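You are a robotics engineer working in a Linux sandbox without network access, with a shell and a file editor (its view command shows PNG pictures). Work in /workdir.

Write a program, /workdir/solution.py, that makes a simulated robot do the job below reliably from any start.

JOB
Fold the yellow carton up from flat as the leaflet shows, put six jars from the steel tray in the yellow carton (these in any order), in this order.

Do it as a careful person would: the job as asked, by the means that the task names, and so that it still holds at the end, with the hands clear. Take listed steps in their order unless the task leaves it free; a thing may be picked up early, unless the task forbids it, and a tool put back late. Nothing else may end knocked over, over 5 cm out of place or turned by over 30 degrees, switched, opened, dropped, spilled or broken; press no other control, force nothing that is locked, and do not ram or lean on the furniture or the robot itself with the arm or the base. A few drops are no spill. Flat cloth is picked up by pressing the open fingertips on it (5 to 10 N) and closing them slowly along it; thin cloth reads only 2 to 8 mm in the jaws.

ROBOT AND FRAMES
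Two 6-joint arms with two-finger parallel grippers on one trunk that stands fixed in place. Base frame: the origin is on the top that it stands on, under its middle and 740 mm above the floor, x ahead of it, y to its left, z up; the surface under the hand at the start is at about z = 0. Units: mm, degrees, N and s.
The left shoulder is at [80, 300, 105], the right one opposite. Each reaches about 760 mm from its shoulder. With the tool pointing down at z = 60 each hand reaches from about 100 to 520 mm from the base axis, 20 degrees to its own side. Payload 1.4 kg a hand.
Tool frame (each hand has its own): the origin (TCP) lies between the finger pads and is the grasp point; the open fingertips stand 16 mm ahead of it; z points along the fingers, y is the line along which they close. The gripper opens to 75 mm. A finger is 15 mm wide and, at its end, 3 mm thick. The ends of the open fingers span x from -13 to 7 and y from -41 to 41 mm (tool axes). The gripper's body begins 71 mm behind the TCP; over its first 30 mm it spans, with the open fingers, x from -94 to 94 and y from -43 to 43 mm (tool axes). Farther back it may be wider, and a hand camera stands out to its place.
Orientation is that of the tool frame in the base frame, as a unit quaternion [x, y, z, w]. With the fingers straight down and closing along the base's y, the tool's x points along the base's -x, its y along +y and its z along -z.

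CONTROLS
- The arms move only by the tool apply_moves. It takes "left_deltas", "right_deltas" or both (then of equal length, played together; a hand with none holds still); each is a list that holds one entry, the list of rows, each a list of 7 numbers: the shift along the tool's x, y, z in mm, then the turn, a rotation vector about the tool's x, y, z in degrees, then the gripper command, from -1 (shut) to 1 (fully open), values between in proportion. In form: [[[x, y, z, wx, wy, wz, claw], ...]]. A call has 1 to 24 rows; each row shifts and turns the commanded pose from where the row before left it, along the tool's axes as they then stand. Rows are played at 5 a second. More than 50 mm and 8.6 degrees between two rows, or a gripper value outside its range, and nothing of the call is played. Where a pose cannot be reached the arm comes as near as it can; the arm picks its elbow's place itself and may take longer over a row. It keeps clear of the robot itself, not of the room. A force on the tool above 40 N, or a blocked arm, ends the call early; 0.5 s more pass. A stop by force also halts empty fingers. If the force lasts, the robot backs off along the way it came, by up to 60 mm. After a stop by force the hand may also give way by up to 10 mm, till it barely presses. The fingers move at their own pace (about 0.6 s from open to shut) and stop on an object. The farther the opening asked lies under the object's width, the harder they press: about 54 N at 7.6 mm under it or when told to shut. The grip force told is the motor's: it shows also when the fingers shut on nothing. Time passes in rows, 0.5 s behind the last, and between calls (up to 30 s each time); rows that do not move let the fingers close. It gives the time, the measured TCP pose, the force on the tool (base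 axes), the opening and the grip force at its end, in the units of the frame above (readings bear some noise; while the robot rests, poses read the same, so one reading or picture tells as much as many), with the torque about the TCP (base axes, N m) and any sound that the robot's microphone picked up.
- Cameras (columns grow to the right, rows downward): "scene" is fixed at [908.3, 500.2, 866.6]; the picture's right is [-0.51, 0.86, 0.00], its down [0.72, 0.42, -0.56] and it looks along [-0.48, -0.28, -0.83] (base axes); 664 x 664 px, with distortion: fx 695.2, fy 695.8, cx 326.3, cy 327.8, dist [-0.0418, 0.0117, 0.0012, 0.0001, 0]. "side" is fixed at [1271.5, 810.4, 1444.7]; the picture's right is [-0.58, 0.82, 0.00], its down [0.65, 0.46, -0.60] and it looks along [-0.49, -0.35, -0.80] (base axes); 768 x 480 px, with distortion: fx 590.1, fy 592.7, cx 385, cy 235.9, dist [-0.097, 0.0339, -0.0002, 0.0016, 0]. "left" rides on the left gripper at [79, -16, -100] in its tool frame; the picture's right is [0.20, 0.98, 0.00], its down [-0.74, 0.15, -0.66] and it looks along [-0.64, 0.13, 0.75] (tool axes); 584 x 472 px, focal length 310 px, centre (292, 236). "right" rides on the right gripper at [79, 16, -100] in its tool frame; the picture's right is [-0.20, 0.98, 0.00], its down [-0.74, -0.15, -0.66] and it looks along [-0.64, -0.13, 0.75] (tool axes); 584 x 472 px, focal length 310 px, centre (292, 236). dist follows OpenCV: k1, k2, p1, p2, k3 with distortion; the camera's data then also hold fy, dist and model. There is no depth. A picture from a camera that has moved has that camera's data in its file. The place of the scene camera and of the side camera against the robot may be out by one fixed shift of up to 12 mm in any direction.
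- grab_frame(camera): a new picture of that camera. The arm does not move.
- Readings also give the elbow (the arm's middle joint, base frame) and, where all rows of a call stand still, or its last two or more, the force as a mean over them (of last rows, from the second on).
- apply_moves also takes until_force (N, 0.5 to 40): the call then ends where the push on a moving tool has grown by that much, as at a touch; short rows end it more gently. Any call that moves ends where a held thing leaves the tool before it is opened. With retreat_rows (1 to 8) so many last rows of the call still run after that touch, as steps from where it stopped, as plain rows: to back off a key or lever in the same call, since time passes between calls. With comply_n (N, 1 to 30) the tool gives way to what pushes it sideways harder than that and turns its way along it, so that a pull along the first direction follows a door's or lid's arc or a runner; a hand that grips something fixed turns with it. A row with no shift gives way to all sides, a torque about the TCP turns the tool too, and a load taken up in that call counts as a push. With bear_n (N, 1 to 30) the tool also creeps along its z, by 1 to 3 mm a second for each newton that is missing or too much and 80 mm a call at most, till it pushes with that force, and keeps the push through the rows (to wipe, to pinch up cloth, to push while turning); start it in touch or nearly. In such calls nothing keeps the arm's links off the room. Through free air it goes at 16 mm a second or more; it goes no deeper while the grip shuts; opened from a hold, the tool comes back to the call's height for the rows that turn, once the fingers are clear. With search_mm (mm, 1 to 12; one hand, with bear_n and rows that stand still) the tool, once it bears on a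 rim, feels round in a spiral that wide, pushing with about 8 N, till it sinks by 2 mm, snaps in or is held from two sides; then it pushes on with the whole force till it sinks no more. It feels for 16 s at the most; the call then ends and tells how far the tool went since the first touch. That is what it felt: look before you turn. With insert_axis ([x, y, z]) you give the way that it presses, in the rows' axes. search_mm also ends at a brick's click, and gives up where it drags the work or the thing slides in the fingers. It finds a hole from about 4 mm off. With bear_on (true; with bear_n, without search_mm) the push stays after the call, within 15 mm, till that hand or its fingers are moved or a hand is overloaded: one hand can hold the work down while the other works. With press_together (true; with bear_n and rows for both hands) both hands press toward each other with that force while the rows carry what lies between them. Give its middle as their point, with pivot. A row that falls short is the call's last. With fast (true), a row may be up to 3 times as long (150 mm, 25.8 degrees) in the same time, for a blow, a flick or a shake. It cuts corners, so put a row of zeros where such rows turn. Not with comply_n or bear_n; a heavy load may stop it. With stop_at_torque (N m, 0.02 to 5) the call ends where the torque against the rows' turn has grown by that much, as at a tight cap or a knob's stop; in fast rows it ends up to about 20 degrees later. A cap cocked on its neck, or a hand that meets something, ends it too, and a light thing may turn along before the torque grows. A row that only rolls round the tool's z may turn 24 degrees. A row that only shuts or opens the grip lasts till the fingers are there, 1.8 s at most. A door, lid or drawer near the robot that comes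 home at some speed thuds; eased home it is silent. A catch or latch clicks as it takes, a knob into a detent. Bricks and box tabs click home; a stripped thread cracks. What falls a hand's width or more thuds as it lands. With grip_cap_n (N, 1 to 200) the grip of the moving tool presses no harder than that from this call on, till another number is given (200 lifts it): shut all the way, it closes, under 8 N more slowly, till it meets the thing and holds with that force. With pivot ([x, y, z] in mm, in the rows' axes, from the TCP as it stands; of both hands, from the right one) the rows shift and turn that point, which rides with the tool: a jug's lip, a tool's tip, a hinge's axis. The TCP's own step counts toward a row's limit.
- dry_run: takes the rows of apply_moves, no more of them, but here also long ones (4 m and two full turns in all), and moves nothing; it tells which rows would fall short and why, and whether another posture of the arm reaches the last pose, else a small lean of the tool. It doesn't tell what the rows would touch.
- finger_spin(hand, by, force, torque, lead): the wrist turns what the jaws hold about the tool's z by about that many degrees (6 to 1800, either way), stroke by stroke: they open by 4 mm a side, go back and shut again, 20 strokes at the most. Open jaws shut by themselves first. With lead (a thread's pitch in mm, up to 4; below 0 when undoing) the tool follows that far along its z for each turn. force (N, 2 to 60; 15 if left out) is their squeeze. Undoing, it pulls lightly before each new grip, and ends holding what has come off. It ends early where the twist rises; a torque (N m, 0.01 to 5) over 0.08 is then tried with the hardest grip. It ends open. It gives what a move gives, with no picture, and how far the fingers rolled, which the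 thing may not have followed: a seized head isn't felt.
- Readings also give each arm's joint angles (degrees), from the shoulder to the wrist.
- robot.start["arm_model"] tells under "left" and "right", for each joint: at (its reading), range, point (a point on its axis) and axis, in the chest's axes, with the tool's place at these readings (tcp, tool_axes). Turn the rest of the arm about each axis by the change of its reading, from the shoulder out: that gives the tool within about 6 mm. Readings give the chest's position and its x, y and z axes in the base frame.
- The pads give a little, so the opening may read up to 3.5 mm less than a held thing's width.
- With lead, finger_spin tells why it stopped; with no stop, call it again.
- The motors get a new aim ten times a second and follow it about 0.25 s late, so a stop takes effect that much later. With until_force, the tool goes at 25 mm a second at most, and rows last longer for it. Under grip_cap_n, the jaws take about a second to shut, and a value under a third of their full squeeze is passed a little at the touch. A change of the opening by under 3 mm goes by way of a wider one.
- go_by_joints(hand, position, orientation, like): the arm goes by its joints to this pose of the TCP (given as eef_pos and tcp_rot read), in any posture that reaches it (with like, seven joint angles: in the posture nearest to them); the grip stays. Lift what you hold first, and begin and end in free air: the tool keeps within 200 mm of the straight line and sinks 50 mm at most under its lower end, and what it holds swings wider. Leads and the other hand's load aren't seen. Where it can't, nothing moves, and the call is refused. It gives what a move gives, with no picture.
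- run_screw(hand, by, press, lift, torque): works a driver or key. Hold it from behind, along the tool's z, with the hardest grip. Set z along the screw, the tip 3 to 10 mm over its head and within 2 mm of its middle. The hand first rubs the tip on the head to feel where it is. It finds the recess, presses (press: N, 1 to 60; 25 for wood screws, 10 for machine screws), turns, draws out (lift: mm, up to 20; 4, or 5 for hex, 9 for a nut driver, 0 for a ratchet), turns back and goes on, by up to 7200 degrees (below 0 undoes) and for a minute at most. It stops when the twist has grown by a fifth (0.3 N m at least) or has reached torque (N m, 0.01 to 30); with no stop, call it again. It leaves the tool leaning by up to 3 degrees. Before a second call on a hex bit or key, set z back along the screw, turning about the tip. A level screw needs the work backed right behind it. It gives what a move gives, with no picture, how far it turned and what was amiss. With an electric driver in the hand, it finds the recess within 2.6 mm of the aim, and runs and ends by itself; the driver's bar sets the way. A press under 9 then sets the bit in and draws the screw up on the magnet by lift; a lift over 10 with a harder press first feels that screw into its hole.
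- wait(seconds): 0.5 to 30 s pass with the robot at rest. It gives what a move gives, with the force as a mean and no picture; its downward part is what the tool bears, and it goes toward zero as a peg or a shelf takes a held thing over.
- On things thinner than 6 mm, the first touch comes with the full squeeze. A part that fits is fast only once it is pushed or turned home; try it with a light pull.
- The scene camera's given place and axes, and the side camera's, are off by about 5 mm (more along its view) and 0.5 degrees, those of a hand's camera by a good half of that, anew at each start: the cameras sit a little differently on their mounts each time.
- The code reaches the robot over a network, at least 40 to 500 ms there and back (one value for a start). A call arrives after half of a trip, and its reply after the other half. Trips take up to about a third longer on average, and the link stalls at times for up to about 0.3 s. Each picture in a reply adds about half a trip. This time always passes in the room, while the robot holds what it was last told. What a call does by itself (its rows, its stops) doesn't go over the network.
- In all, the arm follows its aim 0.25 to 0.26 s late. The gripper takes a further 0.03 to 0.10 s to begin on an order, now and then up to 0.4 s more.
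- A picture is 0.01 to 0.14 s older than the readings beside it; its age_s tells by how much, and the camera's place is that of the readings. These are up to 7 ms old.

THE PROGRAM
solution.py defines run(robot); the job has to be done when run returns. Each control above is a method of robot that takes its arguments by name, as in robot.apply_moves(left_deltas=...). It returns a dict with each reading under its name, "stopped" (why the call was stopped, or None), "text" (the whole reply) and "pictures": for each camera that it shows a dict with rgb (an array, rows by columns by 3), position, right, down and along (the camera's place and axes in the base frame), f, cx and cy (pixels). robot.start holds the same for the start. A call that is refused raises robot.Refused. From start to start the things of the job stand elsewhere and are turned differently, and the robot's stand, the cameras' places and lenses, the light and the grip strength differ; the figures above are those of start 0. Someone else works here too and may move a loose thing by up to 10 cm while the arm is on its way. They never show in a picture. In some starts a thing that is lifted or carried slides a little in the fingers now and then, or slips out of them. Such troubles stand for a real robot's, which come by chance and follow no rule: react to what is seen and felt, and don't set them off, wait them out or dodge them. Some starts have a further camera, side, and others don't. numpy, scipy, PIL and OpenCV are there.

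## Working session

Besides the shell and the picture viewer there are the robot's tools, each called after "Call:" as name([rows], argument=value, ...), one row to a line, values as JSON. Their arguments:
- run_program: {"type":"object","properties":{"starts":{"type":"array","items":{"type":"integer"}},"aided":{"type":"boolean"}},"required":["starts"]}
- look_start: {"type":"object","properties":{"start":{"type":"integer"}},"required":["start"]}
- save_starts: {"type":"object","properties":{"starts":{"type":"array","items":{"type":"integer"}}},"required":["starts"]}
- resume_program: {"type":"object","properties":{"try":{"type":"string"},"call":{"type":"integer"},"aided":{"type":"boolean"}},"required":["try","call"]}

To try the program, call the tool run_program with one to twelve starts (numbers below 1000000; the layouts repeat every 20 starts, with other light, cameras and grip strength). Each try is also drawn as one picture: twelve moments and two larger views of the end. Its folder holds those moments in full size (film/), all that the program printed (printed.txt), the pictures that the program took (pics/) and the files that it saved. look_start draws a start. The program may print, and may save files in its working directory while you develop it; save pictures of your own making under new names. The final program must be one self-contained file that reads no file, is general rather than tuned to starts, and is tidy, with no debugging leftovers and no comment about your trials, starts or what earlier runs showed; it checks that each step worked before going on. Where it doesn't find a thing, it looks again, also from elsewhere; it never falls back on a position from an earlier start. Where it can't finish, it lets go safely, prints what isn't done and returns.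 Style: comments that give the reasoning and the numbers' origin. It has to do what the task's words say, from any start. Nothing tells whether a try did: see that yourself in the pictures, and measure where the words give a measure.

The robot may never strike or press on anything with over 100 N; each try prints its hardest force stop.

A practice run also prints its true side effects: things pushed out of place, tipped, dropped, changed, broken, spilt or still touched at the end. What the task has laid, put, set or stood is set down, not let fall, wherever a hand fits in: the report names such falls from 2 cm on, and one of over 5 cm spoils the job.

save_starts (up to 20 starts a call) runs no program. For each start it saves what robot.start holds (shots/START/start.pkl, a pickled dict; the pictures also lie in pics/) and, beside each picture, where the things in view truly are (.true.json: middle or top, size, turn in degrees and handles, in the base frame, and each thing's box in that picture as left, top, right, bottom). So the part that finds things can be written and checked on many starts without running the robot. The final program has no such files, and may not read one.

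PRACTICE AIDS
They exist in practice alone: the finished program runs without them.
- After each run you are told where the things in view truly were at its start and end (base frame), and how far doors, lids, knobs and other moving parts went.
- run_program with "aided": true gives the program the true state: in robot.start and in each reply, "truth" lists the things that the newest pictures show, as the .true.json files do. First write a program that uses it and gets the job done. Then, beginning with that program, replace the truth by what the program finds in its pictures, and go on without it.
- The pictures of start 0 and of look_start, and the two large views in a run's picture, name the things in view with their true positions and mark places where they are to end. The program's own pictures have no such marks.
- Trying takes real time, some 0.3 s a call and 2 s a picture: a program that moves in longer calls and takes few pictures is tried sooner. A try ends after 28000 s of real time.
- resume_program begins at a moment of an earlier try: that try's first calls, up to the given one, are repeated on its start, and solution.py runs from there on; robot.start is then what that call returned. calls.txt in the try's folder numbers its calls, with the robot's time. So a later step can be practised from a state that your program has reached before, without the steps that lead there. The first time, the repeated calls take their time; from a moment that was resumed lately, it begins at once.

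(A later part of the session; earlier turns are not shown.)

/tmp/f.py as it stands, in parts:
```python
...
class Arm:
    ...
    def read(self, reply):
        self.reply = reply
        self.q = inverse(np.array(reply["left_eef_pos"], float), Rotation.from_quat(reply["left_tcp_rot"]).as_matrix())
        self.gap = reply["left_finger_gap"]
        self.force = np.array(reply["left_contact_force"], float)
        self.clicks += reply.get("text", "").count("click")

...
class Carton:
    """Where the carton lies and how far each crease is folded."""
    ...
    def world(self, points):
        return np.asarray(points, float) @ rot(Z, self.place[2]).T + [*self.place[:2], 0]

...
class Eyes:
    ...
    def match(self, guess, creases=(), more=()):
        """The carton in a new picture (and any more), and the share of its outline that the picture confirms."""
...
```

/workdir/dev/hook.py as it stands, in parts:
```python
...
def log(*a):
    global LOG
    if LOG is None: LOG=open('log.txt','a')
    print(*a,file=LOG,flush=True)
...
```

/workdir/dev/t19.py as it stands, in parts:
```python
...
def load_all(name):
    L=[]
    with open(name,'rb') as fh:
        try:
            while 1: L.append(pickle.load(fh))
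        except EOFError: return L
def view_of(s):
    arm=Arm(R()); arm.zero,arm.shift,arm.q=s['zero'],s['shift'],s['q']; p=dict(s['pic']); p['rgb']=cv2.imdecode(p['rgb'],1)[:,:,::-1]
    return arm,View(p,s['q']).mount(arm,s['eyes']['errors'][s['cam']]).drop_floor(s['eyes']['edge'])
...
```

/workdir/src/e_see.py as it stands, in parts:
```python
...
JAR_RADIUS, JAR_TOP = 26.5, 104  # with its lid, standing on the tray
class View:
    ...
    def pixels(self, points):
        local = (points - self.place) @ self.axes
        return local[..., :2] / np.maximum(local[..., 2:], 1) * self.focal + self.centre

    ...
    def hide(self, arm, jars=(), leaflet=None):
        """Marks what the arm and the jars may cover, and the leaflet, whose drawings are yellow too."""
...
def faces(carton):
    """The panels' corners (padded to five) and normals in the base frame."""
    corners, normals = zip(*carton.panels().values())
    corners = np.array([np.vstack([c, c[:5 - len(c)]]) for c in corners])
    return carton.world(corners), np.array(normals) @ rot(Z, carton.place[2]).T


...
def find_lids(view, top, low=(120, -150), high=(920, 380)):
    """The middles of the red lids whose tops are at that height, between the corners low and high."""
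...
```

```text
truly, at the start (base frame, mm): yellow carton middle [283.0, 186.0, 2.0], turned -179.0 degrees; jar middle [696.0, 50.0, 54.0], turned 110.0 degrees; yellow carton inside top [283.0, 182.0, 3.0], turned -179.0 degrees; jar middle [606.0, 134.0, 54.0], turned 99.0 degrees; jar middle [782.0, 138.0, 54.0], turned 85.0 degrees; jar middle [608.0, 48.0, 54.0], turned 77.0 degrees; jar middle [694.0, 136.0, 54.0], turned 94.0 degrees; jar middle [784.0, 52.0, 54.0], turned 102.0 degrees; yellow carton left front ear middle [449.0, 307.0, 2.0], turned to 0.0 degrees (shut 90.0, open 0.0); yellow carton left outer wall middle [440.0, 190.0, 2.0], turned to 0.0 degrees (shut 90.0, open 0.0); yellow carton front wall middle [280.0, 304.0, 2.0], turned to 0.0 degrees (shut 90.0, open 0.0); yellow carton left wall top middle [470.0, 191.0, 2.0], turned to 0.0 degrees (shut 90.0, open 0.0); yellow carton left inner wall middle [499.0, 192.0, 2.0], turned to 0.0 degrees (shut 90.0, open 0.0); leaflet middle [380.0, -115.0, 133.0], turned 180.0 degrees; yellow carton left back ear middle [455.0, 74.0, 2.0], turned to 0.0 degrees (shut 90.0, open 0.0); yellow carton back wall middle [286.0, 68.0, 2.0], turned to 0.0 degrees (shut 90.0, open 0.0)
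truly, at the end (base frame, mm): yellow carton middle [357.0, 130.0, 2.0], turned 83.0 degrees; jar middle [696.0, 50.0, 54.0], turned 110.0 degrees; yellow carton inside top [353.0, 131.0, 3.0], turned 83.0 degrees; jar middle [606.0, 134.0, 54.0], turned 99.0 degrees; jar middle [782.0, 138.0, 54.0], turned 85.0 degrees; jar middle [608.0, 48.0, 54.0], turned 77.0 degrees; jar middle [694.0, 136.0, 54.0], turned 94.0 degrees; jar middle [784.0, 52.0, 54.0], turned 102.0 degrees; leaflet middle [380.0, -116.0, 133.0], turned 180.0 degrees; yellow carton right back ear middle [322.0, 268.0, 28.0], turned to 83.3 degrees (shut 90.0, open 0.0); yellow carton back wall middle [265.0, 141.0, 28.0], turned to 87.9 degrees (shut 90.0, open 0.0); yellow carton right inner wall middle [378.0, 299.0, 62.0], turned to 6.4 degrees (shut 90.0, open 0.0); yellow carton right wall top middle [378.0, 305.0, 33.0], turned to 62.6 degrees (shut 90.0, open 0.0); yellow carton right outer wall middle [375.0, 283.0, 16.0], turned to 31.7 degrees (shut 90.0, open 0.0); yellow carton right front ear middle [421.0, 252.0, 26.0], turned to 88.6 degrees (shut 90.0, open 0.0); yellow carton left front ear middle [391.0, -2.0, 26.0], turned to 89.7 degrees (shut 90.0, open 0.0)
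truly, parts that move: yellow carton left front ear turns from 90 (shut) to 0 (open) degrees: 0 at the start, -6.9 to 152.8 on the way, 89.7 at the end; yellow carton left outer wall turns from 90 (shut) to 0 (open) degrees: 0 at the start, 0 to 93.4 on the way, 89.5 at the end; yellow carton front wall turns from 90 (shut) to 0 (open) degrees: 0 at the start, 0 to 139.5 on the way, 91.4 at the end; yellow carton left wall top turns from 90 (shut) to 0 (open) degrees: 0 at the start, -0.2 to 96.3 on the way, 81 at the end; yellow carton left inner wall turns from 90 (shut) to 0 (open) degrees: 0 at the start, 0 to 109.6 on the way, 98.2 at the end; yellow carton left back ear turns from 90 (shut) to 0 (open) degrees: 0 at the start, -0.9 to 150.7 on the way, 89.7 at the end; yellow carton back wall turns from 90 (shut) to 0 (open) degrees: 0 at the start, -0.1 to 137.7 on the way, 87.9 at the end; yellow carton right outer wall turns from 90 (shut) to 0 (open) degrees: 0 at the start, -0.1 to 91.7 on the way, 31.7 at the end

start 122: the program ran to its end; ended at 557 s after 242 calls; force stops 0; side effects: none; picture: runs/037_start122/film.png
truly, at the start (base frame, mm): yellow carton middle [304.0, 216.0, 2.0], turned -174.0 degrees; jar middle [624.0, 223.0, 54.0], turned 174.0 degrees; yellow carton inside top [305.0, 213.0, 3.0], turned -174.0 degrees; jar middle [710.0, 135.0, 54.0], turned -161.0 degrees; jar middle [710.0, 223.0, 54.0], turned -169.0 degrees; jar middle [624.0, 135.0, 54.0], turned -177.0 degrees; jar middle [710.0, 47.0, 54.0], turned 166.0 degrees; jar middle [624.0, 47.0, 54.0], turned -172.0 degrees; yellow carton left front ear middle [461.0, 349.0, 2.0], turned to 0.0 degrees (shut 90.0, open 0.0); yellow carton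 left outer wall middle [461.0, 232.0, 2.0], turned to 0.0 degrees (shut 90.0, open 0.0); yellow carton left wall top middle [491.0, 235.0, 2.0], turned to 0.0 degrees (shut 90.0, open 0.0); yellow carton front wall middle [292.0, 334.0, 2.0], turned to 0.0 degrees (shut 90.0, open 0.0); yellow carton left inner wall middle [520.0, 238.0, 2.0], turned to 0.0 degrees (shut 90.0, open 0.0); leaflet middle [311.0, -99.0, 133.0], turned 173.0 degrees; yellow carton left back ear middle [484.0, 117.0, 2.0], turned to 0.0 degrees (shut 90.0, open 0.0); yellow carton back wall middle [316.0, 99.0, 2.0], turned to 0.0 degrees (shut 90.0, open 0.0)
truly, at the end (base frame, mm): yellow carton middle [343.0, 217.0, 2.0], turned 76.0 degrees; jar middle [300.0, 231.0, 53.0], turned 163.0 degrees; yellow carton inside top [339.0, 218.0, 3.0], turned 76.0 degrees; jar middle [318.0, 305.0, 53.0], turned 179.0 degrees; jar middle [273.0, 161.0, 53.0], turned 169.0 degrees; jar middle [379.0, 210.0, 53.0], turned 160.0 degrees; jar middle [391.0, 289.0, 53.0], turned 160.0 degrees; jar middle [357.0, 135.0, 53.0], turned -166.0 degrees; steel tray middle [678.0, 137.0, 7.0], turned 180.0 degrees; yellow carton front wall middle [433.0, 194.0, 28.0], turned to 86.1 degrees (shut 90.0, open 0.0); leaflet middle [311.0, -99.0, 133.0], turned 173.0 degrees; yellow carton left front ear middle [361.0, 81.0, 30.0], turned to 89.7 degrees (shut 90.0, open 0.0); yellow carton left wall top middle [311.0, 94.0, 55.0], turned to 79.9 degrees (shut 90.0, open 0.0); yellow carton left inner wall middle [312.0, 97.0, 30.0], turned to 99.2 degrees (shut 90.0, open 0.0); yellow carton left outer wall middle [310.0, 91.0, 28.0], turned to 89.5 degrees (shut 90.0, open 0.0); yellow carton right front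 ear middle [425.0, 328.0, 30.0], turned to 89.7 degrees (shut 90.0, open 0.0)
truly, parts that move: yellow carton left front ear turns from 90 (shut) to 0 (open) degrees: 0 at the start, -2.3 to 153.7 on the way, 89.7 at the end; yellow carton left outer wall turns from 90 (shut) to 0 (open) degrees: 0 at the start, 0 to 92.8 on the way, 89.5 at the end; yellow carton left wall top turns from 90 (shut) to 0 (open) degrees: 0 at the start, 0 to 96.4 on the way, 79.9 at the end; yellow carton front wall turns from 90 (shut) to 0 (open) degrees: 0 at the start, 0 to 136.3 on the way, 86.1 at the end; yellow carton left inner wall turns from 90 (shut) to 0 (open) degrees: 0 at the start, 0 to 109.1 on the way, 99.2 at the end; yellow carton left back ear turns from 90 (shut) to 0 (open) degrees: 0 at the start, -4.8 to 153.3 on the way, 89.7 at the end; yellow carton back wall turns from 90 (shut) to 0 (open) degrees: 0 at the start, -0.1 to 138 on the way, 86.1 at the end; yellow carton right outer wall turns from 90 (shut) to 0 (open) degrees: 0 at the start, 0 to 91.1 on the way, 89.5 at the end

start 123: the program ran to its end; ended at 570 s after 247 calls; force stops 0; side effects: none; picture: runs/037_start123/film.png
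truly, at the start (base frame, mm): yellow carton middle [315.0, 213.0, 2.0], turned -161.0 degrees; jar middle [757.0, 192.0, 54.0], turned 8.0 degrees; yellow carton inside top [316.0, 210.0, 3.0], turned -161.0 degrees; jar middle [664.0, 272.0, 54.0], turned -9.0 degrees; jar middle [750.0, 279.0, 54.0], turned 13.0 degrees; jar middle [765.0, 104.0, 54.0], turned -1.0 degrees; jar middle [672.0, 184.0, 54.0], turned 24.0 degrees; jar middle [680.0, 96.0, 54.0], turned 16.0 degrees; yellow carton left outer wall middle [464.0, 264.0, 2.0], turned to 0.0 degrees (shut 90.0, open 0.0); yellow carton left front ear middle [438.0, 378.0, 2.0], turned to 0.0 degrees (shut 90.0, open 0.0); yellow carton left wall top middle [493.0, 273.0, 2.0], turned to 0.0 degrees (shut 90.0, open 0.0); yellow carton left inner wall middle [520.0, 282.0, 2.0], turned to 0.0 degrees (shut 90.0, open 0.0); yellow carton front wall middle [277.0, 325.0, 2.0], turned to 0.0 degrees (shut 90.0, open 0.0); leaflet middle [394.0, -113.0, 133.0], turned 173.0 degrees; yellow carton left back ear middle [512.0, 157.0, 2.0], turned to 0.0 degrees (shut 90.0, open 0.0); yellow carton back wall middle [353.0, 101.0, 2.0], turned to 0.0 degrees (shut 90.0, open 0.0)
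truly, at the end (base frame, mm): yellow carton middle [321.0, 198.0, 2.0], turned 76.0 degrees; jar middle [296.0, 284.0, 53.0], turned -15.0 degrees; yellow carton inside top [318.0, 199.0, 3.0], turned 76.0 degrees; jar middle [281.0, 208.0, 53.0], turned -12.0 degrees; jar middle [255.0, 136.0, 53.0], turned -18.0 degrees; jar middle [374.0, 265.0, 53.0], turned 4.0 degrees; jar middle [358.0, 190.0, 53.0], turned 2.0 degrees; jar middle [336.0, 118.0, 53.0], turned 12.0 degrees; leaflet middle [394.0, -113.0, 133.0], turned 173.0 degrees; yellow carton right back ear middle [301.0, 334.0, 30.0], turned to 89.7 degrees (shut 90.0, open 0.0); yellow carton back wall middle [231.0, 220.0, 28.0], turned to 86.0 degrees (shut 90.0, open 0.0); yellow carton right wall top middle [352.0, 322.0, 55.0], turned to 80.8 degrees (shut 90.0, open 0.0); yellow carton right inner wall middle [351.0, 318.0, 30.0], turned to 98.3 degrees (shut 90.0, open 0.0); yellow carton right outer wall middle [352.0, 325.0, 28.0], turned to 89.5 degrees (shut 90.0, open 0.0); yellow carton right front ear middle [401.0, 310.0, 29.0], turned to 89.7 degrees (shut 90.0, open 0.0); yellow carton left back ear middle [241.0, 86.0, 30.0], turned to 89.7 degrees (shut 90.0, open 0.0)
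truly, parts that move: yellow carton left outer wall turns from 90 (shut) to 0 (open) degrees: 0 at the start, 0 to 93.7 on the way, 89.5 at the end; yellow carton left front ear turns from 90 (shut) to 0 (open) degrees: 0 at the start, -1.8 to 153.4 on the way, 89.7 at the end; yellow carton left wall top turns from 90 (shut) to 0 (open) degrees: 0 at the start, 0 to 93.1 on the way, 80.9 at the end; yellow carton left inner wall turns from 90 (shut) to 0 (open) degrees: 0 at the start, 0 to 112.1 on the way, 98.2 at the end; yellow carton front wall turns from 90 (shut) to 0 (open) degrees: 0 at the start, 0 to 135.7 on the way, 86.9 at the end; yellow carton left back ear turns from 90 (shut) to 0 (open) degrees: 0 at the start, -0.8 to 155 on the way, 89.7 at the end; yellow carton back wall turns from 90 (shut) to 0 (open) degrees: 0 at the start, -0.1 to 134.9 on the way, 86 at the end; yellow carton right outer wall turns from 90 (shut) to 0 (open) degrees: 0 at the start, -0.1 to 92.5 on the way, 89.5 at the end

start 124: the program ran to its end; ended at 622 s after 257 calls; force stops 0; side effects: none; picture: runs/037_start124/film.png
truly, at the start (base frame, mm): yellow carton middle [285.0, 172.0, 2.0], turned -171.0 degrees; jar middle [694.0, 274.0, 54.0], turned -164.0 degrees; yellow carton inside top [286.0, 168.0, 3.0], turned -171.0 degrees; jar middle [702.0, 186.0, 54.0], turned -156.0 degrees; jar middle [616.0, 179.0, 54.0], turned -172.0 degrees; jar middle [710.0, 99.0, 54.0], turned 171.0 degrees; jar middle [624.0, 91.0, 54.0], turned -167.0 degrees; jar middle [608.0, 267.0, 54.0], turned 179.0 degrees; yellow carton left front ear middle [433.0, 315.0, 2.0], turned to 0.0 degrees (shut 90.0, open 0.0); yellow carton left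 outer wall middle [441.0, 198.0, 2.0], turned to 0.0 degrees (shut 90.0, open 0.0); yellow carton left wall top middle [470.0, 203.0, 2.0], turned to 0.0 degrees (shut 90.0, open 0.0); yellow carton front wall middle [266.0, 289.0, 2.0], turned to 0.0 degrees (shut 90.0, open 0.0); yellow carton left inner wall middle [499.0, 208.0, 2.0], turned to 0.0 degrees (shut 90.0, open 0.0); leaflet middle [351.0, -98.0, 133.0], turned 177.0 degrees; yellow carton left back ear middle [471.0, 85.0, 2.0], turned to 0.0 degrees (shut 90.0, open 0.0); yellow carton back wall middle [305.0, 55.0, 2.0], turned to 0.0 degrees (shut 90.0, open 0.0)
truly, at the end (base frame, mm): yellow carton middle [344.0, 209.0, 2.0], turned 75.0 degrees; jar middle [300.0, 221.0, 53.0], turned 159.0 degrees; jar middle [322.0, 296.0, 53.0], turned -173.0 degrees; jar middle [275.0, 151.0, 53.0], turned 165.0 degrees; jar middle [376.0, 199.0, 53.0], turned 157.0 degrees; jar middle [396.0, 279.0, 53.0], turned 158.0 degrees; jar middle [356.0, 128.0, 53.0], turned -170.0 degrees; leaflet middle [351.0, -98.0, 133.0], turned 177.0 degrees; yellow carton back wall middle [254.0, 234.0, 28.0], turned to 86.0 degrees (shut 90.0, open 0.0); yellow carton right back ear middle [328.0, 346.0, 30.0], turned to 89.7 degrees (shut 90.0, open 0.0); yellow carton right wall top middle [378.0, 333.0, 55.0], turned to 79.6 degrees (shut 90.0, open 0.0); yellow carton right inner wall middle [377.0, 329.0, 30.0], turned to 99.5 degrees (shut 90.0, open 0.0); yellow carton right outer wall middle [379.0, 336.0, 28.0], turned to 89.5 degrees (shut 90.0, open 0.0); yellow carton left back ear middle [261.0, 100.0, 30.0], turned to 89.7 degrees (shut 90.0, open 0.0); yellow carton right front ear middle [428.0, 319.0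, 30.0], turned to 89.7 degrees (shut 90.0, open 0.0); yellow carton left wall top middle [311.0, 86.0, 55.0], turned to 80.1 degrees (shut 90.0, open 0.0)
truly, parts that move: yellow carton left front ear turns from 90 (shut) to 0 (open) degrees: 0 at the start, -3.7 to 153.3 on the way, 89.7 at the end; yellow carton left outer wall turns from 90 (shut) to 0 (open) degrees: 0 at the start, -0.2 to 94 on the way, 89.5 at the end; yellow carton left wall top turns from 90 (shut) to 0 (open) degrees: 0 at the start, -0.2 to 95.5 on the way, 80.1 at the end; yellow carton front wall turns from 90 (shut) to 0 (open) degrees: 0 at the start, 0 to 137.2 on the way, 86 at the end; yellow carton left inner wall turns from 90 (shut) to 0 (open) degrees: 0 at the start, 0 to 107.3 on the way, 99 at the end; yellow carton left back ear turns from 90 (shut) to 0 (open) degrees: 0 at the start, -5.2 to 151.1 on the way, 89.7 at the end; yellow carton back wall turns from 90 (shut) to 0 (open) degrees: 0 at the start, -0.1 to 138.2 on the way, 86 at the end; yellow carton right outer wall turns from 90 (shut) to 0 (open) degrees: 0 at the start, 0 to 92.4 on the way, 89.5 at the end

start 125: the program ran to its end; ended at 511 s after 224 calls; force stops 0; side effects: none; picture: runs/037_start125/film.png
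truly, at the start (base frame, mm): yellow carton middle [280.0, 232.0, 2.0], turned -164.0 degrees; jar middle [724.0, 299.0, 54.0], turned -1.0 degrees; yellow carton inside top [282.0, 228.0, 3.0], turned -164.0 degrees; jar middle [625.0, 226.0, 54.0], turned 10.0 degrees; jar middle [709.0, 212.0, 54.0], turned -6.0 degrees; jar middle [695.0, 125.0, 54.0], turned -15.0 degrees; jar middle [610.0, 139.0, 54.0], turned 2.0 degrees; jar middle [639.0, 313.0, 54.0], turned -23.0 degrees; yellow carton left outer wall middle [432.0, 275.0, 2.0], turned to 0.0 degrees (shut 90.0, open 0.0); yellow carton left wall top middle [461.0, 283.0, 2.0], turned to 0.0 degrees (shut 90.0, open 0.0); yellow carton left inner wall middle [489.0, 291.0, 2.0], turned to 0.0 degrees (shut 90.0, open 0.0); yellow carton left front ear middle [411.0, 390.0, 2.0], turned to 0.0 degrees (shut 90.0, open 0.0); yellow carton left back ear middle [475.0, 165.0, 2.0], turned to 0.0 degrees (shut 90.0, open 0.0); yellow carton front wall middle [248.0, 345.0, 2.0], turned to 0.0 degrees (shut 90.0, open 0.0); yellow carton back wall middle [313.0, 118.0, 2.0], turned to 0.0 degrees (shut 90.0, open 0.0); leaflet middle [343.0, -88.0, 133.0], turned 178.0 degrees
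truly, at the end (base frame, mm): yellow carton middle [362.0, 209.0, 2.0], turned 90.0 degrees; jar middle [306.0, 287.0, 53.0], turned 17.0 degrees; yellow carton inside top [358.0, 209.0, 3.0], turned 90.0 degrees; jar middle [311.0, 209.0, 53.0], turned -41.0 degrees; jar middle [313.0, 134.0, 53.0], turned -11.0 degrees; jar middle [392.0, 289.0, 53.0], turned -32.0 degrees; jar middle [389.0, 211.0, 53.0], turned 6.0 degrees; jar middle [393.0, 131.0, 53.0], turned 11.0 degrees; yellow carton left wall top middle [363.0, 82.0, 55.0], turned to 80.6 degrees (shut 90.0, open 0.0); yellow carton left inner wall middle [363.0, 85.0, 30.0], turned to 98.5 degrees (shut 90.0, open 0.0); yellow carton left outer wall middle [363.0, 78.0, 28.0], turned to 89.5 degrees (shut 90.0, open 0.0); yellow carton left back ear middle [311.0, 82.0, 30.0], turned to 89.7 degrees (shut 90.0, open 0.0); yellow carton left front ear middle [414.0, 82.0, 30.0], turned to 89.7 degrees (shut 90.0, open 0.0); yellow carton back wall middle [269.0, 209.0, 28.0], turned to 86.1 degrees (shut 90.0, open 0.0); yellow carton front wall middle [455.0, 210.0, 28.0], turned to 86.1 degrees (shut 90.0, open 0.0); leaflet middle [343.0, -88.0, 133.0], turned 178.0 degrees
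truly, parts that move: yellow carton left outer wall turns from 90 (shut) to 0 (open) degrees: 0 at the start, 0 to 94.3 on the way, 89.5 at the end; yellow carton left wall top turns from 90 (shut) to 0 (open) degrees: 0 at the start, 0 to 93.4 on the way, 80.6 at the end; yellow carton left inner wall turns from 90 (shut) to 0 (open) degrees: 0 at the start, 0 to 103 on the way, 98.5 at the end; yellow carton left front ear turns from 90 (shut) to 0 (open) degrees: 0 at the start, -3.2 to 153.8 on the way, 89.7 at the end; yellow carton left back ear turns from 90 (shut) to 0 (open) degrees: 0 at the start, -1.1 to 149.3 on the way, 89.7 at the end; yellow carton front wall turns from 90 (shut) to 0 (open) degrees: 0 at the start, 0 to 136.9 on the way, 86.1 at the end; yellow carton back wall turns from 90 (shut) to 0 (open) degrees: 0 at the start, -0.1 to 135.6 on the way, 86.1 at the end; yellow carton right outer wall turns from 90 (shut) to 0 (open) degrees: 0 at the start, -0.2 to 92.6 on the way, 89.5 at the end

start 126: the program ran to its end; ended at 634 s after 263 calls; force stops 0; side effects: none; picture: runs/037_start126/film.png
truly, at the start (base frame, mm): yellow carton middle [347.0, 211.0, 2.0], turned -159.0 degrees; jar middle [810.0, 113.0, 54.0], turned -14.0 degrees; yellow carton inside top [348.0, 207.0, 3.0], turned -159.0 degrees; jar middle [835.0, 287.0, 54.0], turned 0.0 degrees; jar middle [750.0, 299.0, 54.0], turned -22.0 degrees; jar middle [822.0, 200.0, 54.0], turned -5.0 degrees; jar middle [737.0, 212.0, 54.0], turned 11.0 degrees; jar middle [724.0, 125.0, 54.0], turned 3.0 degrees; yellow carton front wall middle [304.0, 321.0, 2.0], turned to 0.0 degrees (shut 90.0, open 0.0); yellow carton left outer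 wall middle [493.0, 268.0, 2.0], turned to 0.0 degrees (shut 90.0, open 0.0); yellow carton left front ear middle [462.0, 381.0, 2.0], turned to 0.0 degrees (shut 90.0, open 0.0); yellow carton left wall top middle [521.0, 279.0, 2.0], turned to 0.0 degrees (shut 90.0, open 0.0); yellow carton left inner wall middle [549.0, 289.0, 2.0], turned to 0.0 degrees (shut 90.0, open 0.0); yellow carton back wall middle [389.0, 101.0, 2.0], turned to 0.0 degrees (shut 90.0, open 0.0); leaflet middle [499.0, -109.0, 133.0], turned 173.0 degrees; yellow carton left back ear middle [546.0, 163.0, 2.0], turned to 0.0 degrees (shut 90.0, open 0.0)
truly, at the end (base frame, mm): yellow carton middle [334.0, 219.0, 2.0], turned 90.0 degrees; jar middle [277.0, 298.0, 53.0], turned -16.0 degrees; yellow carton inside top [330.0, 219.0, 3.0], turned 90.0 degrees; jar middle [281.0, 222.0, 53.0], turned 8.0 degrees; jar middle [279.0, 147.0, 53.0], turned -7.0 degrees; jar middle [363.0, 298.0, 53.0], turned -28.0 degrees; jar middle [362.0, 144.0, 53.0], turned 32.0 degrees; jar middle [378.0, 223.0, 53.0], turned -5.0 degrees; yellow carton right back ear middle [282.0, 346.0, 30.0], turned to 89.7 degrees (shut 90.0, open 0.0); leaflet middle [499.0, -109.0, 133.0], turned 173.0 degrees; yellow carton right wall top middle [334.0, 346.0, 55.0], turned to 80.4 degrees (shut 90.0, open 0.0); yellow carton back wall middle [240.0, 219.0, 28.0], turned to 86.0 degrees (shut 90.0, open 0.0); yellow carton right outer wall middle [334.0, 350.0, 28.0], turned to 89.5 degrees (shut 90.0, open 0.0); yellow carton right inner wall middle [334.0, 342.0, 30.0], turned to 98.7 degrees (shut 90.0, open 0.0); yellow carton right front ear middle [386.0, 346.0, 30.0], turned to 89.7 degrees (shut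 90.0, open 0.0); yellow carton left back ear middle [282.0, 91.0, 30.0], turned to 89.7 degrees (shut 90.0, open 0.0)
truly, parts that move: yellow carton front wall turns from 90 (shut) to 0 (open) degrees: 0 at the start, 0 to 135.5 on the way, 86 at the end; yellow carton left outer wall turns from 90 (shut) to 0 (open) degrees: 0 at the start, 0 to 94.5 on the way, 89.5 at the end; yellow carton left front ear turns from 90 (shut) to 0 (open) degrees: 0 at the start, -1.4 to 150.7 on the way, 89.7 at the end; yellow carton left wall top turns from 90 (shut) to 0 (open) degrees: 0 at the start, 0 to 95.6 on the way, 80.6 at the end; yellow carton left inner wall turns from 90 (shut) to 0 (open) degrees: 0 at the start, 0 to 112.6 on the way, 98.5 at the end; yellow carton back wall turns from 90 (shut) to 0 (open) degrees: 0 at the start, -0.1 to 136 on the way, 86 at the end; yellow carton left back ear turns from 90 (shut) to 0 (open) degrees: 0 at the start, -1.3 to 149.9 on the way, 89.7 at the end; yellow carton right outer wall turns from 90 (shut) to 0 (open) degrees: 0 at the start, 0 to 91.4 on the way, 89.5 at the end

start 127: the program ran to its end; ended at 612 s after 253 calls; force stops 0; side effects: none; picture: runs/037_start127/film.png
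truly, at the start (base frame, mm): yellow carton middle [376.0, 190.0, 2.0], turned -176.0 degrees; jar middle [696.0, 234.0, 54.0], turned -19.0 degrees; yellow carton inside top [376.0, 186.0, 3.0], turned -176.0 degrees; jar middle [774.0, 138.0, 54.0], turned -2.0 degrees; jar middle [766.0, 50.0, 54.0], turned -11.0 degrees; jar middle [782.0, 226.0, 54.0], turned 3.0 degrees; jar middle [680.0, 58.0, 54.0], turned 6.0 degrees; jar middle [688.0, 146.0, 54.0], turned 14.0 degrees; yellow carton front wall middle [368.0, 308.0, 2.0], turned to 0.0 degrees (shut 90.0, open 0.0); yellow carton left front ear middle [537.0, 318.0, 2.0], turned to 0.0 degrees (shut 90.0, open 0.0); yellow carton left outer wall middle [533.0, 201.0, 2.0], turned to 0.0 degrees (shut 90.0, open 0.0); leaflet middle [333.0, -115.0, 133.0], turned 176.0 degrees; yellow carton left wall top middle [563.0, 203.0, 2.0], turned to 0.0 degrees (shut 90.0, open 0.0); yellow carton right front ear middle [199.0, 295.0, 2.0], turned to 0.0 degrees (shut 90.0, open 0.0); yellow carton right outer wall middle [219.0, 179.0, 2.0], turned to 0.0 degrees (shut 90.0, open 0.0); yellow carton left inner wall middle [592.0, 205.0, 2.0], turned to 0.0 degrees (shut 90.0, open 0.0)
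truly, at the end (base frame, mm): yellow carton middle [313.0, 183.0, 2.0], turned 82.0 degrees; jar middle [274.0, 267.0, 53.0], turned -22.0 degrees; jar middle [281.0, 177.0, 53.0], turned 0.0 degrees; jar middle [240.0, 117.0, 53.0], turned -34.0 degrees; jar middle [361.0, 256.0, 53.0], turned 20.0 degrees; jar middle [349.0, 179.0, 53.0], turned -1.0 degrees; jar middle [334.0, 99.0, 53.0], turned 26.0 degrees; steel tray middle [737.0, 138.0, 7.0], turned -1.0 degrees; leaflet middle [333.0, -115.0, 133.0], turned 176.0 degrees; yellow carton front wall middle [406.0, 170.0, 28.0], turned to 86.1 degrees (shut 90.0, open 0.0); yellow carton right front ear middle [383.0, 302.0, 30.0], turned to 89.7 degrees (shut 90.0, open 0.0); yellow carton left front ear middle [347.0, 50.0, 30.0], turned to 89.7 degrees (shut 90.0, open 0.0); yellow carton right wall top middle [331.0, 310.0, 55.0], turned to 80.3 degrees (shut 90.0, open 0.0); yellow carton left wall top middle [295.0, 57.0, 55.0], turned to 79.8 degrees (shut 90.0, open 0.0); yellow carton right inner wall middle [331.0, 306.0, 30.0], turned to 98.8 degrees (shut 90.0, open 0.0); yellow carton left inner wall middle [296.0, 61.0, 30.0], turned to 99.3 degrees (shut 90.0, open 0.0)
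truly, parts that move: yellow carton front wall turns from 90 (shut) to 0 (open) degrees: 0 at the start, 0 to 136 on the way, 86.1 at the end; yellow carton left front ear turns from 90 (shut) to 0 (open) degrees: 0 at the start, -2 to 149.1 on the way, 89.7 at the end; yellow carton left outer wall turns from 90 (shut) to 0 (open) degrees: 0 at the start, 0 to 93.6 on the way, 89.5 at the end; yellow carton left wall top turns from 90 (shut) to 0 (open) degrees: 0 at the start, 0 to 97.8 on the way, 79.8 at the end; yellow carton right front ear turns from 90 (shut) to 0 (open) degrees: 0 at the start, -2 to 157.3 on the way, 89.7 at the end; yellow carton right outer wall turns from 90 (shut) to 0 (open) degrees: 0 at the start, -0.1 to 91.3 on the way, 89.5 at the end; yellow carton left inner wall turns from 90 (shut) to 0 (open) degrees: 0 at the start, 0 to 108.8 on the way, 99.3 at the end; yellow carton back wall turns from 90 (shut) to 0 (open) degrees: 0 at the start, -0.1 to 140.8 on the way, 87.7 at the end

start 128: the program ran to its end; ended at 599 s after 266 calls; force stops 0; side effects: none; picture: runs/037_start128/film.png
truly, at the start (base frame, mm): yellow carton middle [293.0, 197.0, 2.0], turned 179.0 degrees; jar middle [710.0, 294.0, 54.0], turned 161.0 degrees; yellow carton inside top [293.0, 193.0, 3.0], turned 179.0 degrees; jar middle [794.0, 275.0, 54.0], turned 178.0 degrees; jar middle [755.0, 104.0, 54.0], turned 153.0 degrees; jar middle [691.0, 208.0, 54.0], turned 170.0 degrees; jar middle [775.0, 189.0, 54.0], turned -174.0 degrees; jar middle [671.0, 123.0, 54.0], turned 175.0 degrees; yellow carton left front ear middle [464.0, 311.0, 2.0], turned to 0.0 degrees (shut 90.0, open 0.0); yellow carton front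 wall middle [295.0, 315.0, 2.0], turned to 0.0 degrees (shut 90.0, open 0.0); yellow carton left outer wall middle [450.0, 194.0, 2.0], turned to 0.0 degrees (shut 90.0, open 0.0); yellow carton left wall top middle [480.0, 194.0, 2.0], turned to 0.0 degrees (shut 90.0, open 0.0); leaflet middle [362.0, -116.0, 133.0], turned -178.0 degrees; yellow carton left inner wall middle [510.0, 193.0, 2.0], turned to 0.0 degrees (shut 90.0, open 0.0); yellow carton left back ear middle [460.0, 77.0, 2.0], turned to 0.0 degrees (shut 90.0, open 0.0); yellow carton back wall middle [291.0, 79.0, 2.0], turned to 0.0 degrees (shut 90.0, open 0.0)
truly, at the end (base frame, mm): yellow carton middle [353.0, 213.0, 2.0], turned -96.0 degrees; jar middle [313.0, 296.0, 53.0], turned 177.0 degrees; yellow carton inside top [357.0, 213.0, 3.0], turned -96.0 degrees; jar middle [305.0, 222.0, 53.0], turned 165.0 degrees; jar middle [298.0, 145.0, 53.0], turned 128.0 degrees; jar middle [395.0, 288.0, 53.0], turned 158.0 degrees; jar middle [381.0, 135.0, 53.0], turned 177.0 degrees; jar middle [399.0, 214.0, 53.0], turned 154.0 degrees; leaflet middle [362.0, -116.0, 133.0], turned -178.0 degrees; yellow carton left front ear middle [315.0, 345.0, 30.0], turned to 89.7 degrees (shut 90.0, open 0.0); yellow carton front wall middle [260.0, 223.0, 28.0], turned to 86.0 degrees (shut 90.0, open 0.0); yellow carton left wall top middle [367.0, 340.0, 55.0], turned to 80.5 degrees (shut 90.0, open 0.0); yellow carton left outer wall middle [367.0, 343.0, 28.0], turned to 89.5 degrees (shut 90.0, open 0.0); yellow carton left inner wall middle [366.0, 336.0, 30.0], turned to 98.7 degrees (shut 90.0, open 0.0); yellow carton left back ear middle [418.0, 334.0, 29.0], turned to 89.7 degrees (shut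 90.0, open 0.0); yellow carton right front ear middle [288.0, 92.0, 30.0], turned to 89.7 degrees (shut 90.0, open 0.0)
truly, parts that move: yellow carton left front ear turns from 90 (shut) to 0 (open) degrees: 0 at the start, -3.4 to 152.6 on the way, 89.7 at the end; yellow carton front wall turns from 90 (shut) to 0 (open) degrees: 0 at the start, 0 to 137 on the way, 86 at the end; yellow carton left outer wall turns from 90 (shut) to 0 (open) degrees: 0 at the start, 0 to 93.6 on the way, 89.5 at the end; yellow carton left wall top turns from 90 (shut) to 0 (open) degrees: 0 at the start, -0.4 to 98.5 on the way, 80.5 at the end; yellow carton left inner wall turns from 90 (shut) to 0 (open) degrees: 0 at the start, -1.1 to 110.9 on the way, 98.7 at the end; yellow carton left back ear turns from 90 (shut) to 0 (open) degrees: 0 at the start, -1.5 to 147.4 on the way, 89.7 at the end; yellow carton back wall turns from 90 (shut) to 0 (open) degrees: 0 at the start, -0.1 to 140.4 on the way, 87.2 at the end; yellow carton right outer wall turns from 90 (shut) to 0 (open) degrees: 0 at the start, -0.1 to 94.3 on the way, 89.5 at the end

start 129: the program ran to its end; ended at 563 s after 247 calls; force stops 0; side effects: none; picture: runs/037_start129/film.png
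truly, at the start (base frame, mm): yellow carton middle [331.0, 206.0, 2.0], turned -172.0 degrees; jar middle [766.0, 54.0, 54.0], turned 7.0 degrees; yellow carton inside top [332.0, 202.0, 3.0], turned -172.0 degrees; jar middle [680.0, 49.0, 54.0], turned 23.0 degrees; jar middle [761.0, 142.0, 54.0], turned 12.0 degrees; jar middle [686.0, -39.0, 54.0], turned 15.0 degrees; jar middle [675.0, 137.0, 54.0], turned -10.0 degrees; jar middle [772.0, -34.0, 54.0], turned -2.0 degrees; yellow carton front wall middle [315.0, 323.0, 2.0], turned to 0.0 degrees (shut 90.0, open 0.0); yellow carton left front ear middle [482.0, 345.0, 2.0], turned to 0.0 degrees (shut 90.0, open 0.0); yellow carton left outer wall middle [487.0, 228.0, 2.0], turned to 0.0 degrees (shut 90.0, open 0.0); yellow carton left wall top middle [517.0, 232.0, 2.0], turned to 0.0 degrees (shut 90.0, open 0.0); yellow carton left inner wall middle [546.0, 236.0, 2.0], turned to 0.0 degrees (shut 90.0, open 0.0); leaflet middle [323.0, -94.0, 133.0], turned -173.0 degrees; yellow carton back wall middle [348.0, 89.0, 2.0], turned to 0.0 degrees (shut 90.0, open 0.0); yellow carton left back ear middle [515.0, 114.0, 2.0], turned to 0.0 degrees (shut 90.0, open 0.0)
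truly, at the end (base frame, mm): yellow carton middle [311.0, 209.0, 2.0], turned 75.0 degrees; jar middle [266.0, 222.0, 53.0], turned -24.0 degrees; yellow carton inside top [307.0, 210.0, 3.0], turned 75.0 degrees; jar middle [287.0, 301.0, 53.0], turned 40.0 degrees; jar middle [244.0, 151.0, 53.0], turned -9.0 degrees; jar middle [342.0, 202.0, 53.0], turned 8.0 degrees; jar middle [366.0, 280.0, 53.0], turned -32.0 degrees; jar middle [323.0, 128.0, 53.0], turned 21.0 degrees; steel tray middle [729.0, 40.0, 7.0], turned 1.0 degrees; leaflet middle [323.0, -94.0, 133.0], turned -173.0 degrees; yellow carton front wall middle [401.0, 185.0, 28.0], turned to 86.1 degrees (shut 90.0, open 0.0); yellow carton left front ear middle [327.0, 72.0, 30.0], turned to 89.7 degrees (shut 90.0, open 0.0); yellow carton right front ear middle [394.0, 319.0, 30.0], turned to 89.7 degrees (shut 90.0, open 0.0); yellow carton left wall top middle [277.0, 86.0, 55.0], turned to 80.4 degrees (shut 90.0, open 0.0); yellow carton left inner wall middle [278.0, 90.0, 30.0], turned to 98.7 degrees (shut 90.0, open 0.0); yellow carton left outer wall middle [276.0, 83.0, 28.0], turned to 89.5 degrees (shut 90.0, open 0.0)
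truly, parts that move: yellow carton front wall turns from 90 (shut) to 0 (open) degrees: 0 at the start, 0 to 140.2 on the way, 86.1 at the end; yellow carton left front ear turns from 90 (shut) to 0 (open) degrees: 0 at the start, -8.3 to 149.5 on the way, 89.7 at the end; yellow carton left outer wall turns from 90 (shut) to 0 (open) degrees: 0 at the start, 0 to 93 on the way, 89.5 at the end; yellow carton left wall top turns from 90 (shut) to 0 (open) degrees: 0 at the start, 0 to 95.4 on the way, 80.4 at the end; yellow carton left inner wall turns from 90 (shut) to 0 (open) degrees: 0 at the start, 0 to 112.3 on the way, 98.7 at the end; yellow carton back wall turns from 90 (shut) to 0 (open) degrees: 0 at the start, -0.1 to 139.5 on the way, 86.1 at the end; yellow carton left back ear turns from 90 (shut) to 0 (open) degrees: 0 at the start, -0.8 to 154.2 on the way, 89.7 at the end; yellow carton right outer wall turns from 90 (shut) to 0 (open) degrees: 0 at the start, 0 to 91.3 on the way, 89.5 at the end
```

```bash
cd /workdir; ./S 037 | sed -E 's/real.*//; s/([wPCelkTjRU])[0-9]+/\1/g' | cut -c10-420
```

```text
115  w P w C e e C e e l C l C k C** k C** FOLDED C T j j j j j j j R R DONE 
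117  w P w C e e C!(shifted)!(the carton has been moved) e!(shifted)!(the carton has been moved) e!(shifted)!(the carton has been moved) e!(shifted)!(the carton has been moved) e!(shifted)!(the carton has been moved) e!(shifted)!(the carton has been moved) e!(shifted)!(the carton has been moved) 02), ('each', 1595), ('until', 1450)] Trouble('an ear is not folded in (the carton has been moved)') 
120  w P P w P P w P w~ w P w C e e C e e e l C l C k C** k C** FOLDED C T j j j j j j R DONE 
121  w P w C e e C e e l C l C k C** k C k k C k l C C k C k l C k C FAIL [('fold', 1604), ('each', 1595), ('until', 1450)] Trouble('an end is not locked') 
122  w P w C e e C e e l C l C k C** k C** FOLDED C T j j j j j j R DONE 
123  w P P w C e e C e e l C l C k C** k C** FOLDED C T j j j j j j R DONE 
124  w P w C e e e C e e l C l C k C** k C k** FOLDED C T j j j j j j R DONE 
125  w P P w C e e C e e l C l C k C** k C** FOLDED T j j j j j j DONE 
126  w P w C e e C e e l C l C k C** k C** FOLDED T j j j j j j j R R R DONE 
127  w P w C e e C e e l C l C k C** k C** FOLDED T j j j j j j R R DONE 
128  w P w C e e C e e C l C l C k C** k C** FOLDED C T T j j j j j j j R DONE 
129  w P w C e e C e e l C l C k C** k C** FOLDED C T j j j j j j R R DONE 
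```

```bash
cd /workdir && tail -42 runs/037_start117/log.txt | cut -c1-175
```

```text
70 168s approach [243,52,84] e[3,-1,-1] f[1,-1,2] g44.2 | [317,243,-83] w+78 w-79 e++83
  71 see [325,219,-83]  sh0.66 j6 moved[4,-29,0] 0.4s err[4,-24,0] 
  TROUBLE in_place shifted
  TROUBLE fold_ear the carton has been moved
72 170s withdraw [236,52,129] e[3,1,-5] f[0,-1,-1] g74.1 | [317,243,-83] w+78 w-79 e++83
  73 see [321,252,-83]  sh0.75 j6 moved[-4,33,0] 0.4s err[-1,9,0] 
74 176s go [115,398,140] e[2,1,1] f[0,0,1] g74.1 | [317,243,-83] w-79
  75 see [321,244,-83]  sh0.86 j6 moved[-4,25,0] 0.3s err[0,1,0] 
>> fold_ear e+- @75 cpu35
  style 1 cost [0.]
76 181s approach [241,48,86] e[2,-1,1] f[-1,2,0] g44.3 | [317,243,-83] w+78 w-79 e++83
  77 see [326,211,-83]  sh0.67 j6 moved[5,-32,0] 0.4s err[5,-32,0] 
  TROUBLE in_place shifted
  TROUBLE fold_ear the carton has been moved
78 184s withdraw [235,46,132] e[2,-1,-4] f[1,1,0] g74.1 | [317,243,-83] w+78 w-79 e++83
  79 see [322,242,-83]  sh0.80 j6 moved[-4,30,0] 0.4s err[1,-1,0] 
>> fold_ear e+- @79 cpu36
  style 1 cost [0.]
80 186s approach [240,45,88] e[0,-2,3] f[-1,0,1] g44.1 | [317,243,-83] w+78 w-79 e++83
  81 see [326,211,-83]  sh0.67 j6 moved[4,-30,0] 0.4s err[5,-32,0] 
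  TROUBLE in_place shifted
  TROUBLE fold_ear the carton has been moved
82 188s withdraw [234,45,134] e[3,0,-4] f[1,0,-2] g74.1 | [317,243,-83] w+78 w-79 e++83
  83 see [322,240,-83]  sh0.78 j6 moved[-4,29,0] 0.4s err[1,-3,0] 
>> fold_ear e+- @83 cpu37
  style 1 cost [0.]
84 190s approach [241,44,88] e[0,-2,2] f[-1,-1,1] g44.0 | [317,243,-83] w+78 w-79 e++83
  85 see [326,211,-83]  sh0.66 j6 moved[4,-29,0] 0.4s err[5,-32,0] 
  TROUBLE in_place shifted
  TROUBLE fold_ear the carton has been moved
86 192s withdraw [234,44,133] e[3,1,-4] f[1,-1,-1] g74.1 | [317,243,-83] w+78 w-79 e++83
  87 see [324,227,-83]  sh0.75 j6 moved[-2,16,0] 0.4s err[3,-16,0] 
>> fold_ear e+- @87 cpu38
  style 0 cost [0.]
88 194s approach [245,23,88] e[1,3,0] f[-3,7,-2] g44.2 | [317,243,-83] w+78 w-79 e++83
  89 see [322,245,-83]  sh0.80 j6 moved[-2,17,0] 0.3s err[0,2,0] 
  TROUBLE in_place shifted
  TROUBLE fold_ear the carton has been moved
90 196s withdraw [238,8,136] e[1,-1,-1] f[3,-8,3] g74.0 | [317,243,-83] w+78 w-79 e++83
  91 see [322,245,-83]  sh0.84 j6 moved[0,0,0] 0.4s err[0,2,0] 
FAIL [('fold', 1602), ('each', 1595), ('until', 1450)] Trouble('an ear is not folded in (the carton has been moved)')
real 473 cpu 39
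```

```bash
cd /workdir && cat > dev/t29.py <<'P'
# draw saved scene shots with mask and the tracked carton: RUN n n n
exec(open('/workdir/dev/t19.py').read().split('if __name__')[0])
S={s['n']:s for s in load_all(glob.glob(f'/workdir/runs/{sys.argv[1]}')[0]+'/shots.pkl')}; ims=[]
for n in sys.argv[2:]:
    s=S[int(n)]; arm,v=view_of(s); e=s['eyes']; v.hide(arm,find_lids(v,JAR_TOP) if not v.on_hand else (),e['leaflet']); c=Carton(*e['carton'][0],e['carton'][1])
    im=v.rgb.clip(0,255).astype('u1').copy()
    cv2.drawContours(im,cv2.findContours(v.hidden.copy(),cv2.RETR_LIST,cv2.CHAIN_APPROX_NONE)[0],-1,(255,0,255),1)
    if not os.environ.get('BARE'):
        for o in v.pixels(faces(c)[0]): cv2.polylines(im,[np.round(o).astype(np.int32)],True,(0,255,255),1)
    m=v.pixels(c.world([0,0,0])).astype(int); h=int(os.environ.get('H',170)); im=np.pad(im,((h,h),(h,h),(0,0)))[m[1]:m[1]+2*h,m[0]:m[0]+2*h]
    ims.append(cv2.resize(im,(440,440),interpolation=cv2.INTER_CUBIC))
cv2.imwrite('/workdir/v/a.png',np.hstack(ims)[:,:,::-1])
P
python3 dev/t29.py 037_start117 77 75 89
```

```text
(no output)
```

View /workdir/v/a.png

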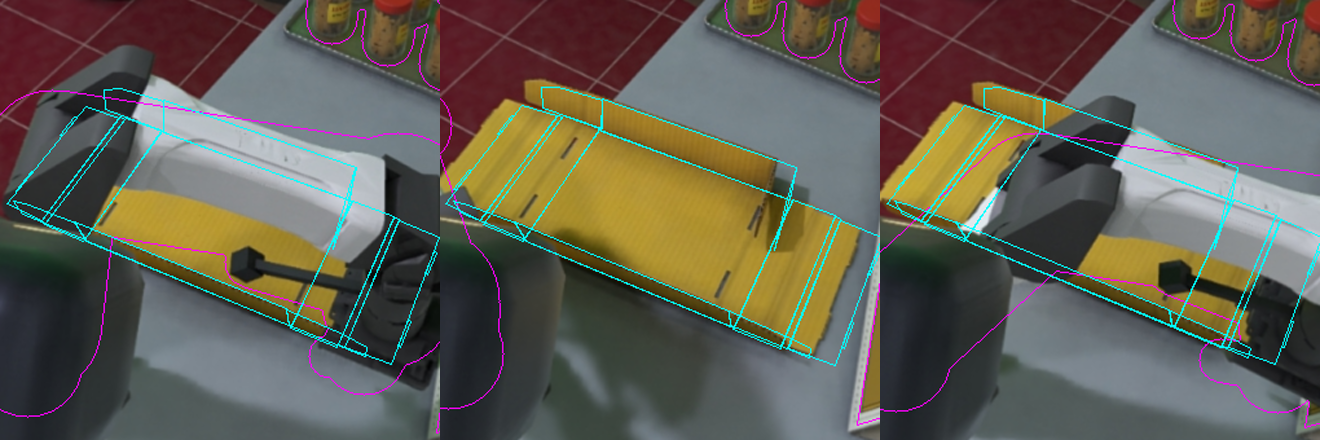

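```bash
cd /workdir && cat > dev/t30.py <<'P'
import glob,re,pickle,sys,numpy as np
for d in sorted(sum([glob.glob(f'/workdir/runs/{r}*') for r in sys.argv[1:]],[])):
    with open(d+'/shots.pkl','rb') as f: s=pickle.load(f)
    o=[]; n=0; lo=0
    for l in open(d+'/log.txt'):
        m=re.match(r' +(\d+) see .*sh([\d.]+) .*err\[(-?\d+),(-?\d+),(-?\d+)\]',l)
        if m:
            n+=1; lo+=float(m[2])<0.75; e=list(map(int,m.groups()[2:]))
            if np.hypot(*e[:2])+2.3*abs(e[2])>11 and float(m[2])>0.6: o.append(f'{m[1]}:{m[2]}{e}'.replace(' ',''))
    p=np.round(s['pic']['position']).astype(int).tolist()
    if o or p[0]<600 or lo>3: print(d.split('/')[-1].replace('_start','/'),p,f'lo{lo}/{n}',*o[:7])
P
python3 dev/t30.py 032 033 034 035 036 037
```

```text
032/37 [-74, -86, 925] lo0/86
032/47 [1098, 504, 752] lo0/51 18:0.98[12,-3,0]
033/30 [1170, 695, 1073] lo4/54
033/31 [1034, 566, 1114] lo0/56 18:1.00[-12,-1,0]
033/32 [1158, 268, 699] lo1/51 18:1.00[12,-2,0]
033/62 [-132, -129, 837] lo0/95
033/67 [1247, 421, 614] lo0/53 18:0.99[13,-2,0]
034/43 [1021, 410, 900] lo0/130 18:0.96[-16,1,-1]
034/44 [1117, 447, 713] lo0/57 18:0.99[-18,1,1]
034/51 [1140, 407, 577] lo0/64 18:0.99[-13,1,0]
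034/82 [1126, 608, 1053] lo5/59
034/87 [1165, 448, 714] lo0/59 18:0.99[13,-4,0]
035/103 [1177, 586, 621] lo0/72 18:0.99[-16,1,-1]
035/104 [1077, 590, 1178] lo0/117 18:0.98[-17,2,1]
035/107 [1219, 414, 662] lo0/118 18:0.99[12,-1,0]
036/111 [895, 510, 769] lo0/61 18:0.99[-11,-2,0]
036/112 [1143, 861, 895] lo0/60 18:0.99[12,-3,0]
036/114 [1093, 525, 703] lo1/65 18:0.97[-16,-3,0]
036/117 [-168, -99, 849] lo2/77 79:1.00[8,-39,0] 81:1.00[6,-32,0]
037/117 [-168, -99, 849] lo6/28 63:0.69[5,-32,0] 67:0.65[5,-31,0] 71:0.66[4,-24,0] 77:0.67[5,-32,0] 81:0.67[5,-32,0] 85:0.66[5,-32,0] 87:0.75[3,-16,0]
037/121 [1064, 443, 722] lo11/67 202:0.71[-3,-34,0] 204:0.71[-3,-34,0] 206:0.71[-3,-34,0] 208:0.70[-3,-33,0] 241:0.72[-2,-33,0] 243:0.72[-2,-33,0] 245:0.71[-2,-35,0]
037/123 [1158, 340, 803] lo0/58 18:0.98[-15,1,-1]
037/124 [1174, 388, 667] lo0/60 18:1.00[-16,2,1]
037/127 [-50, -163, 891] lo0/62 18:1.00[15,-9,-1]
037/128 [862, 547, 934] lo0/64 18:0.98[11,-5,0]
```

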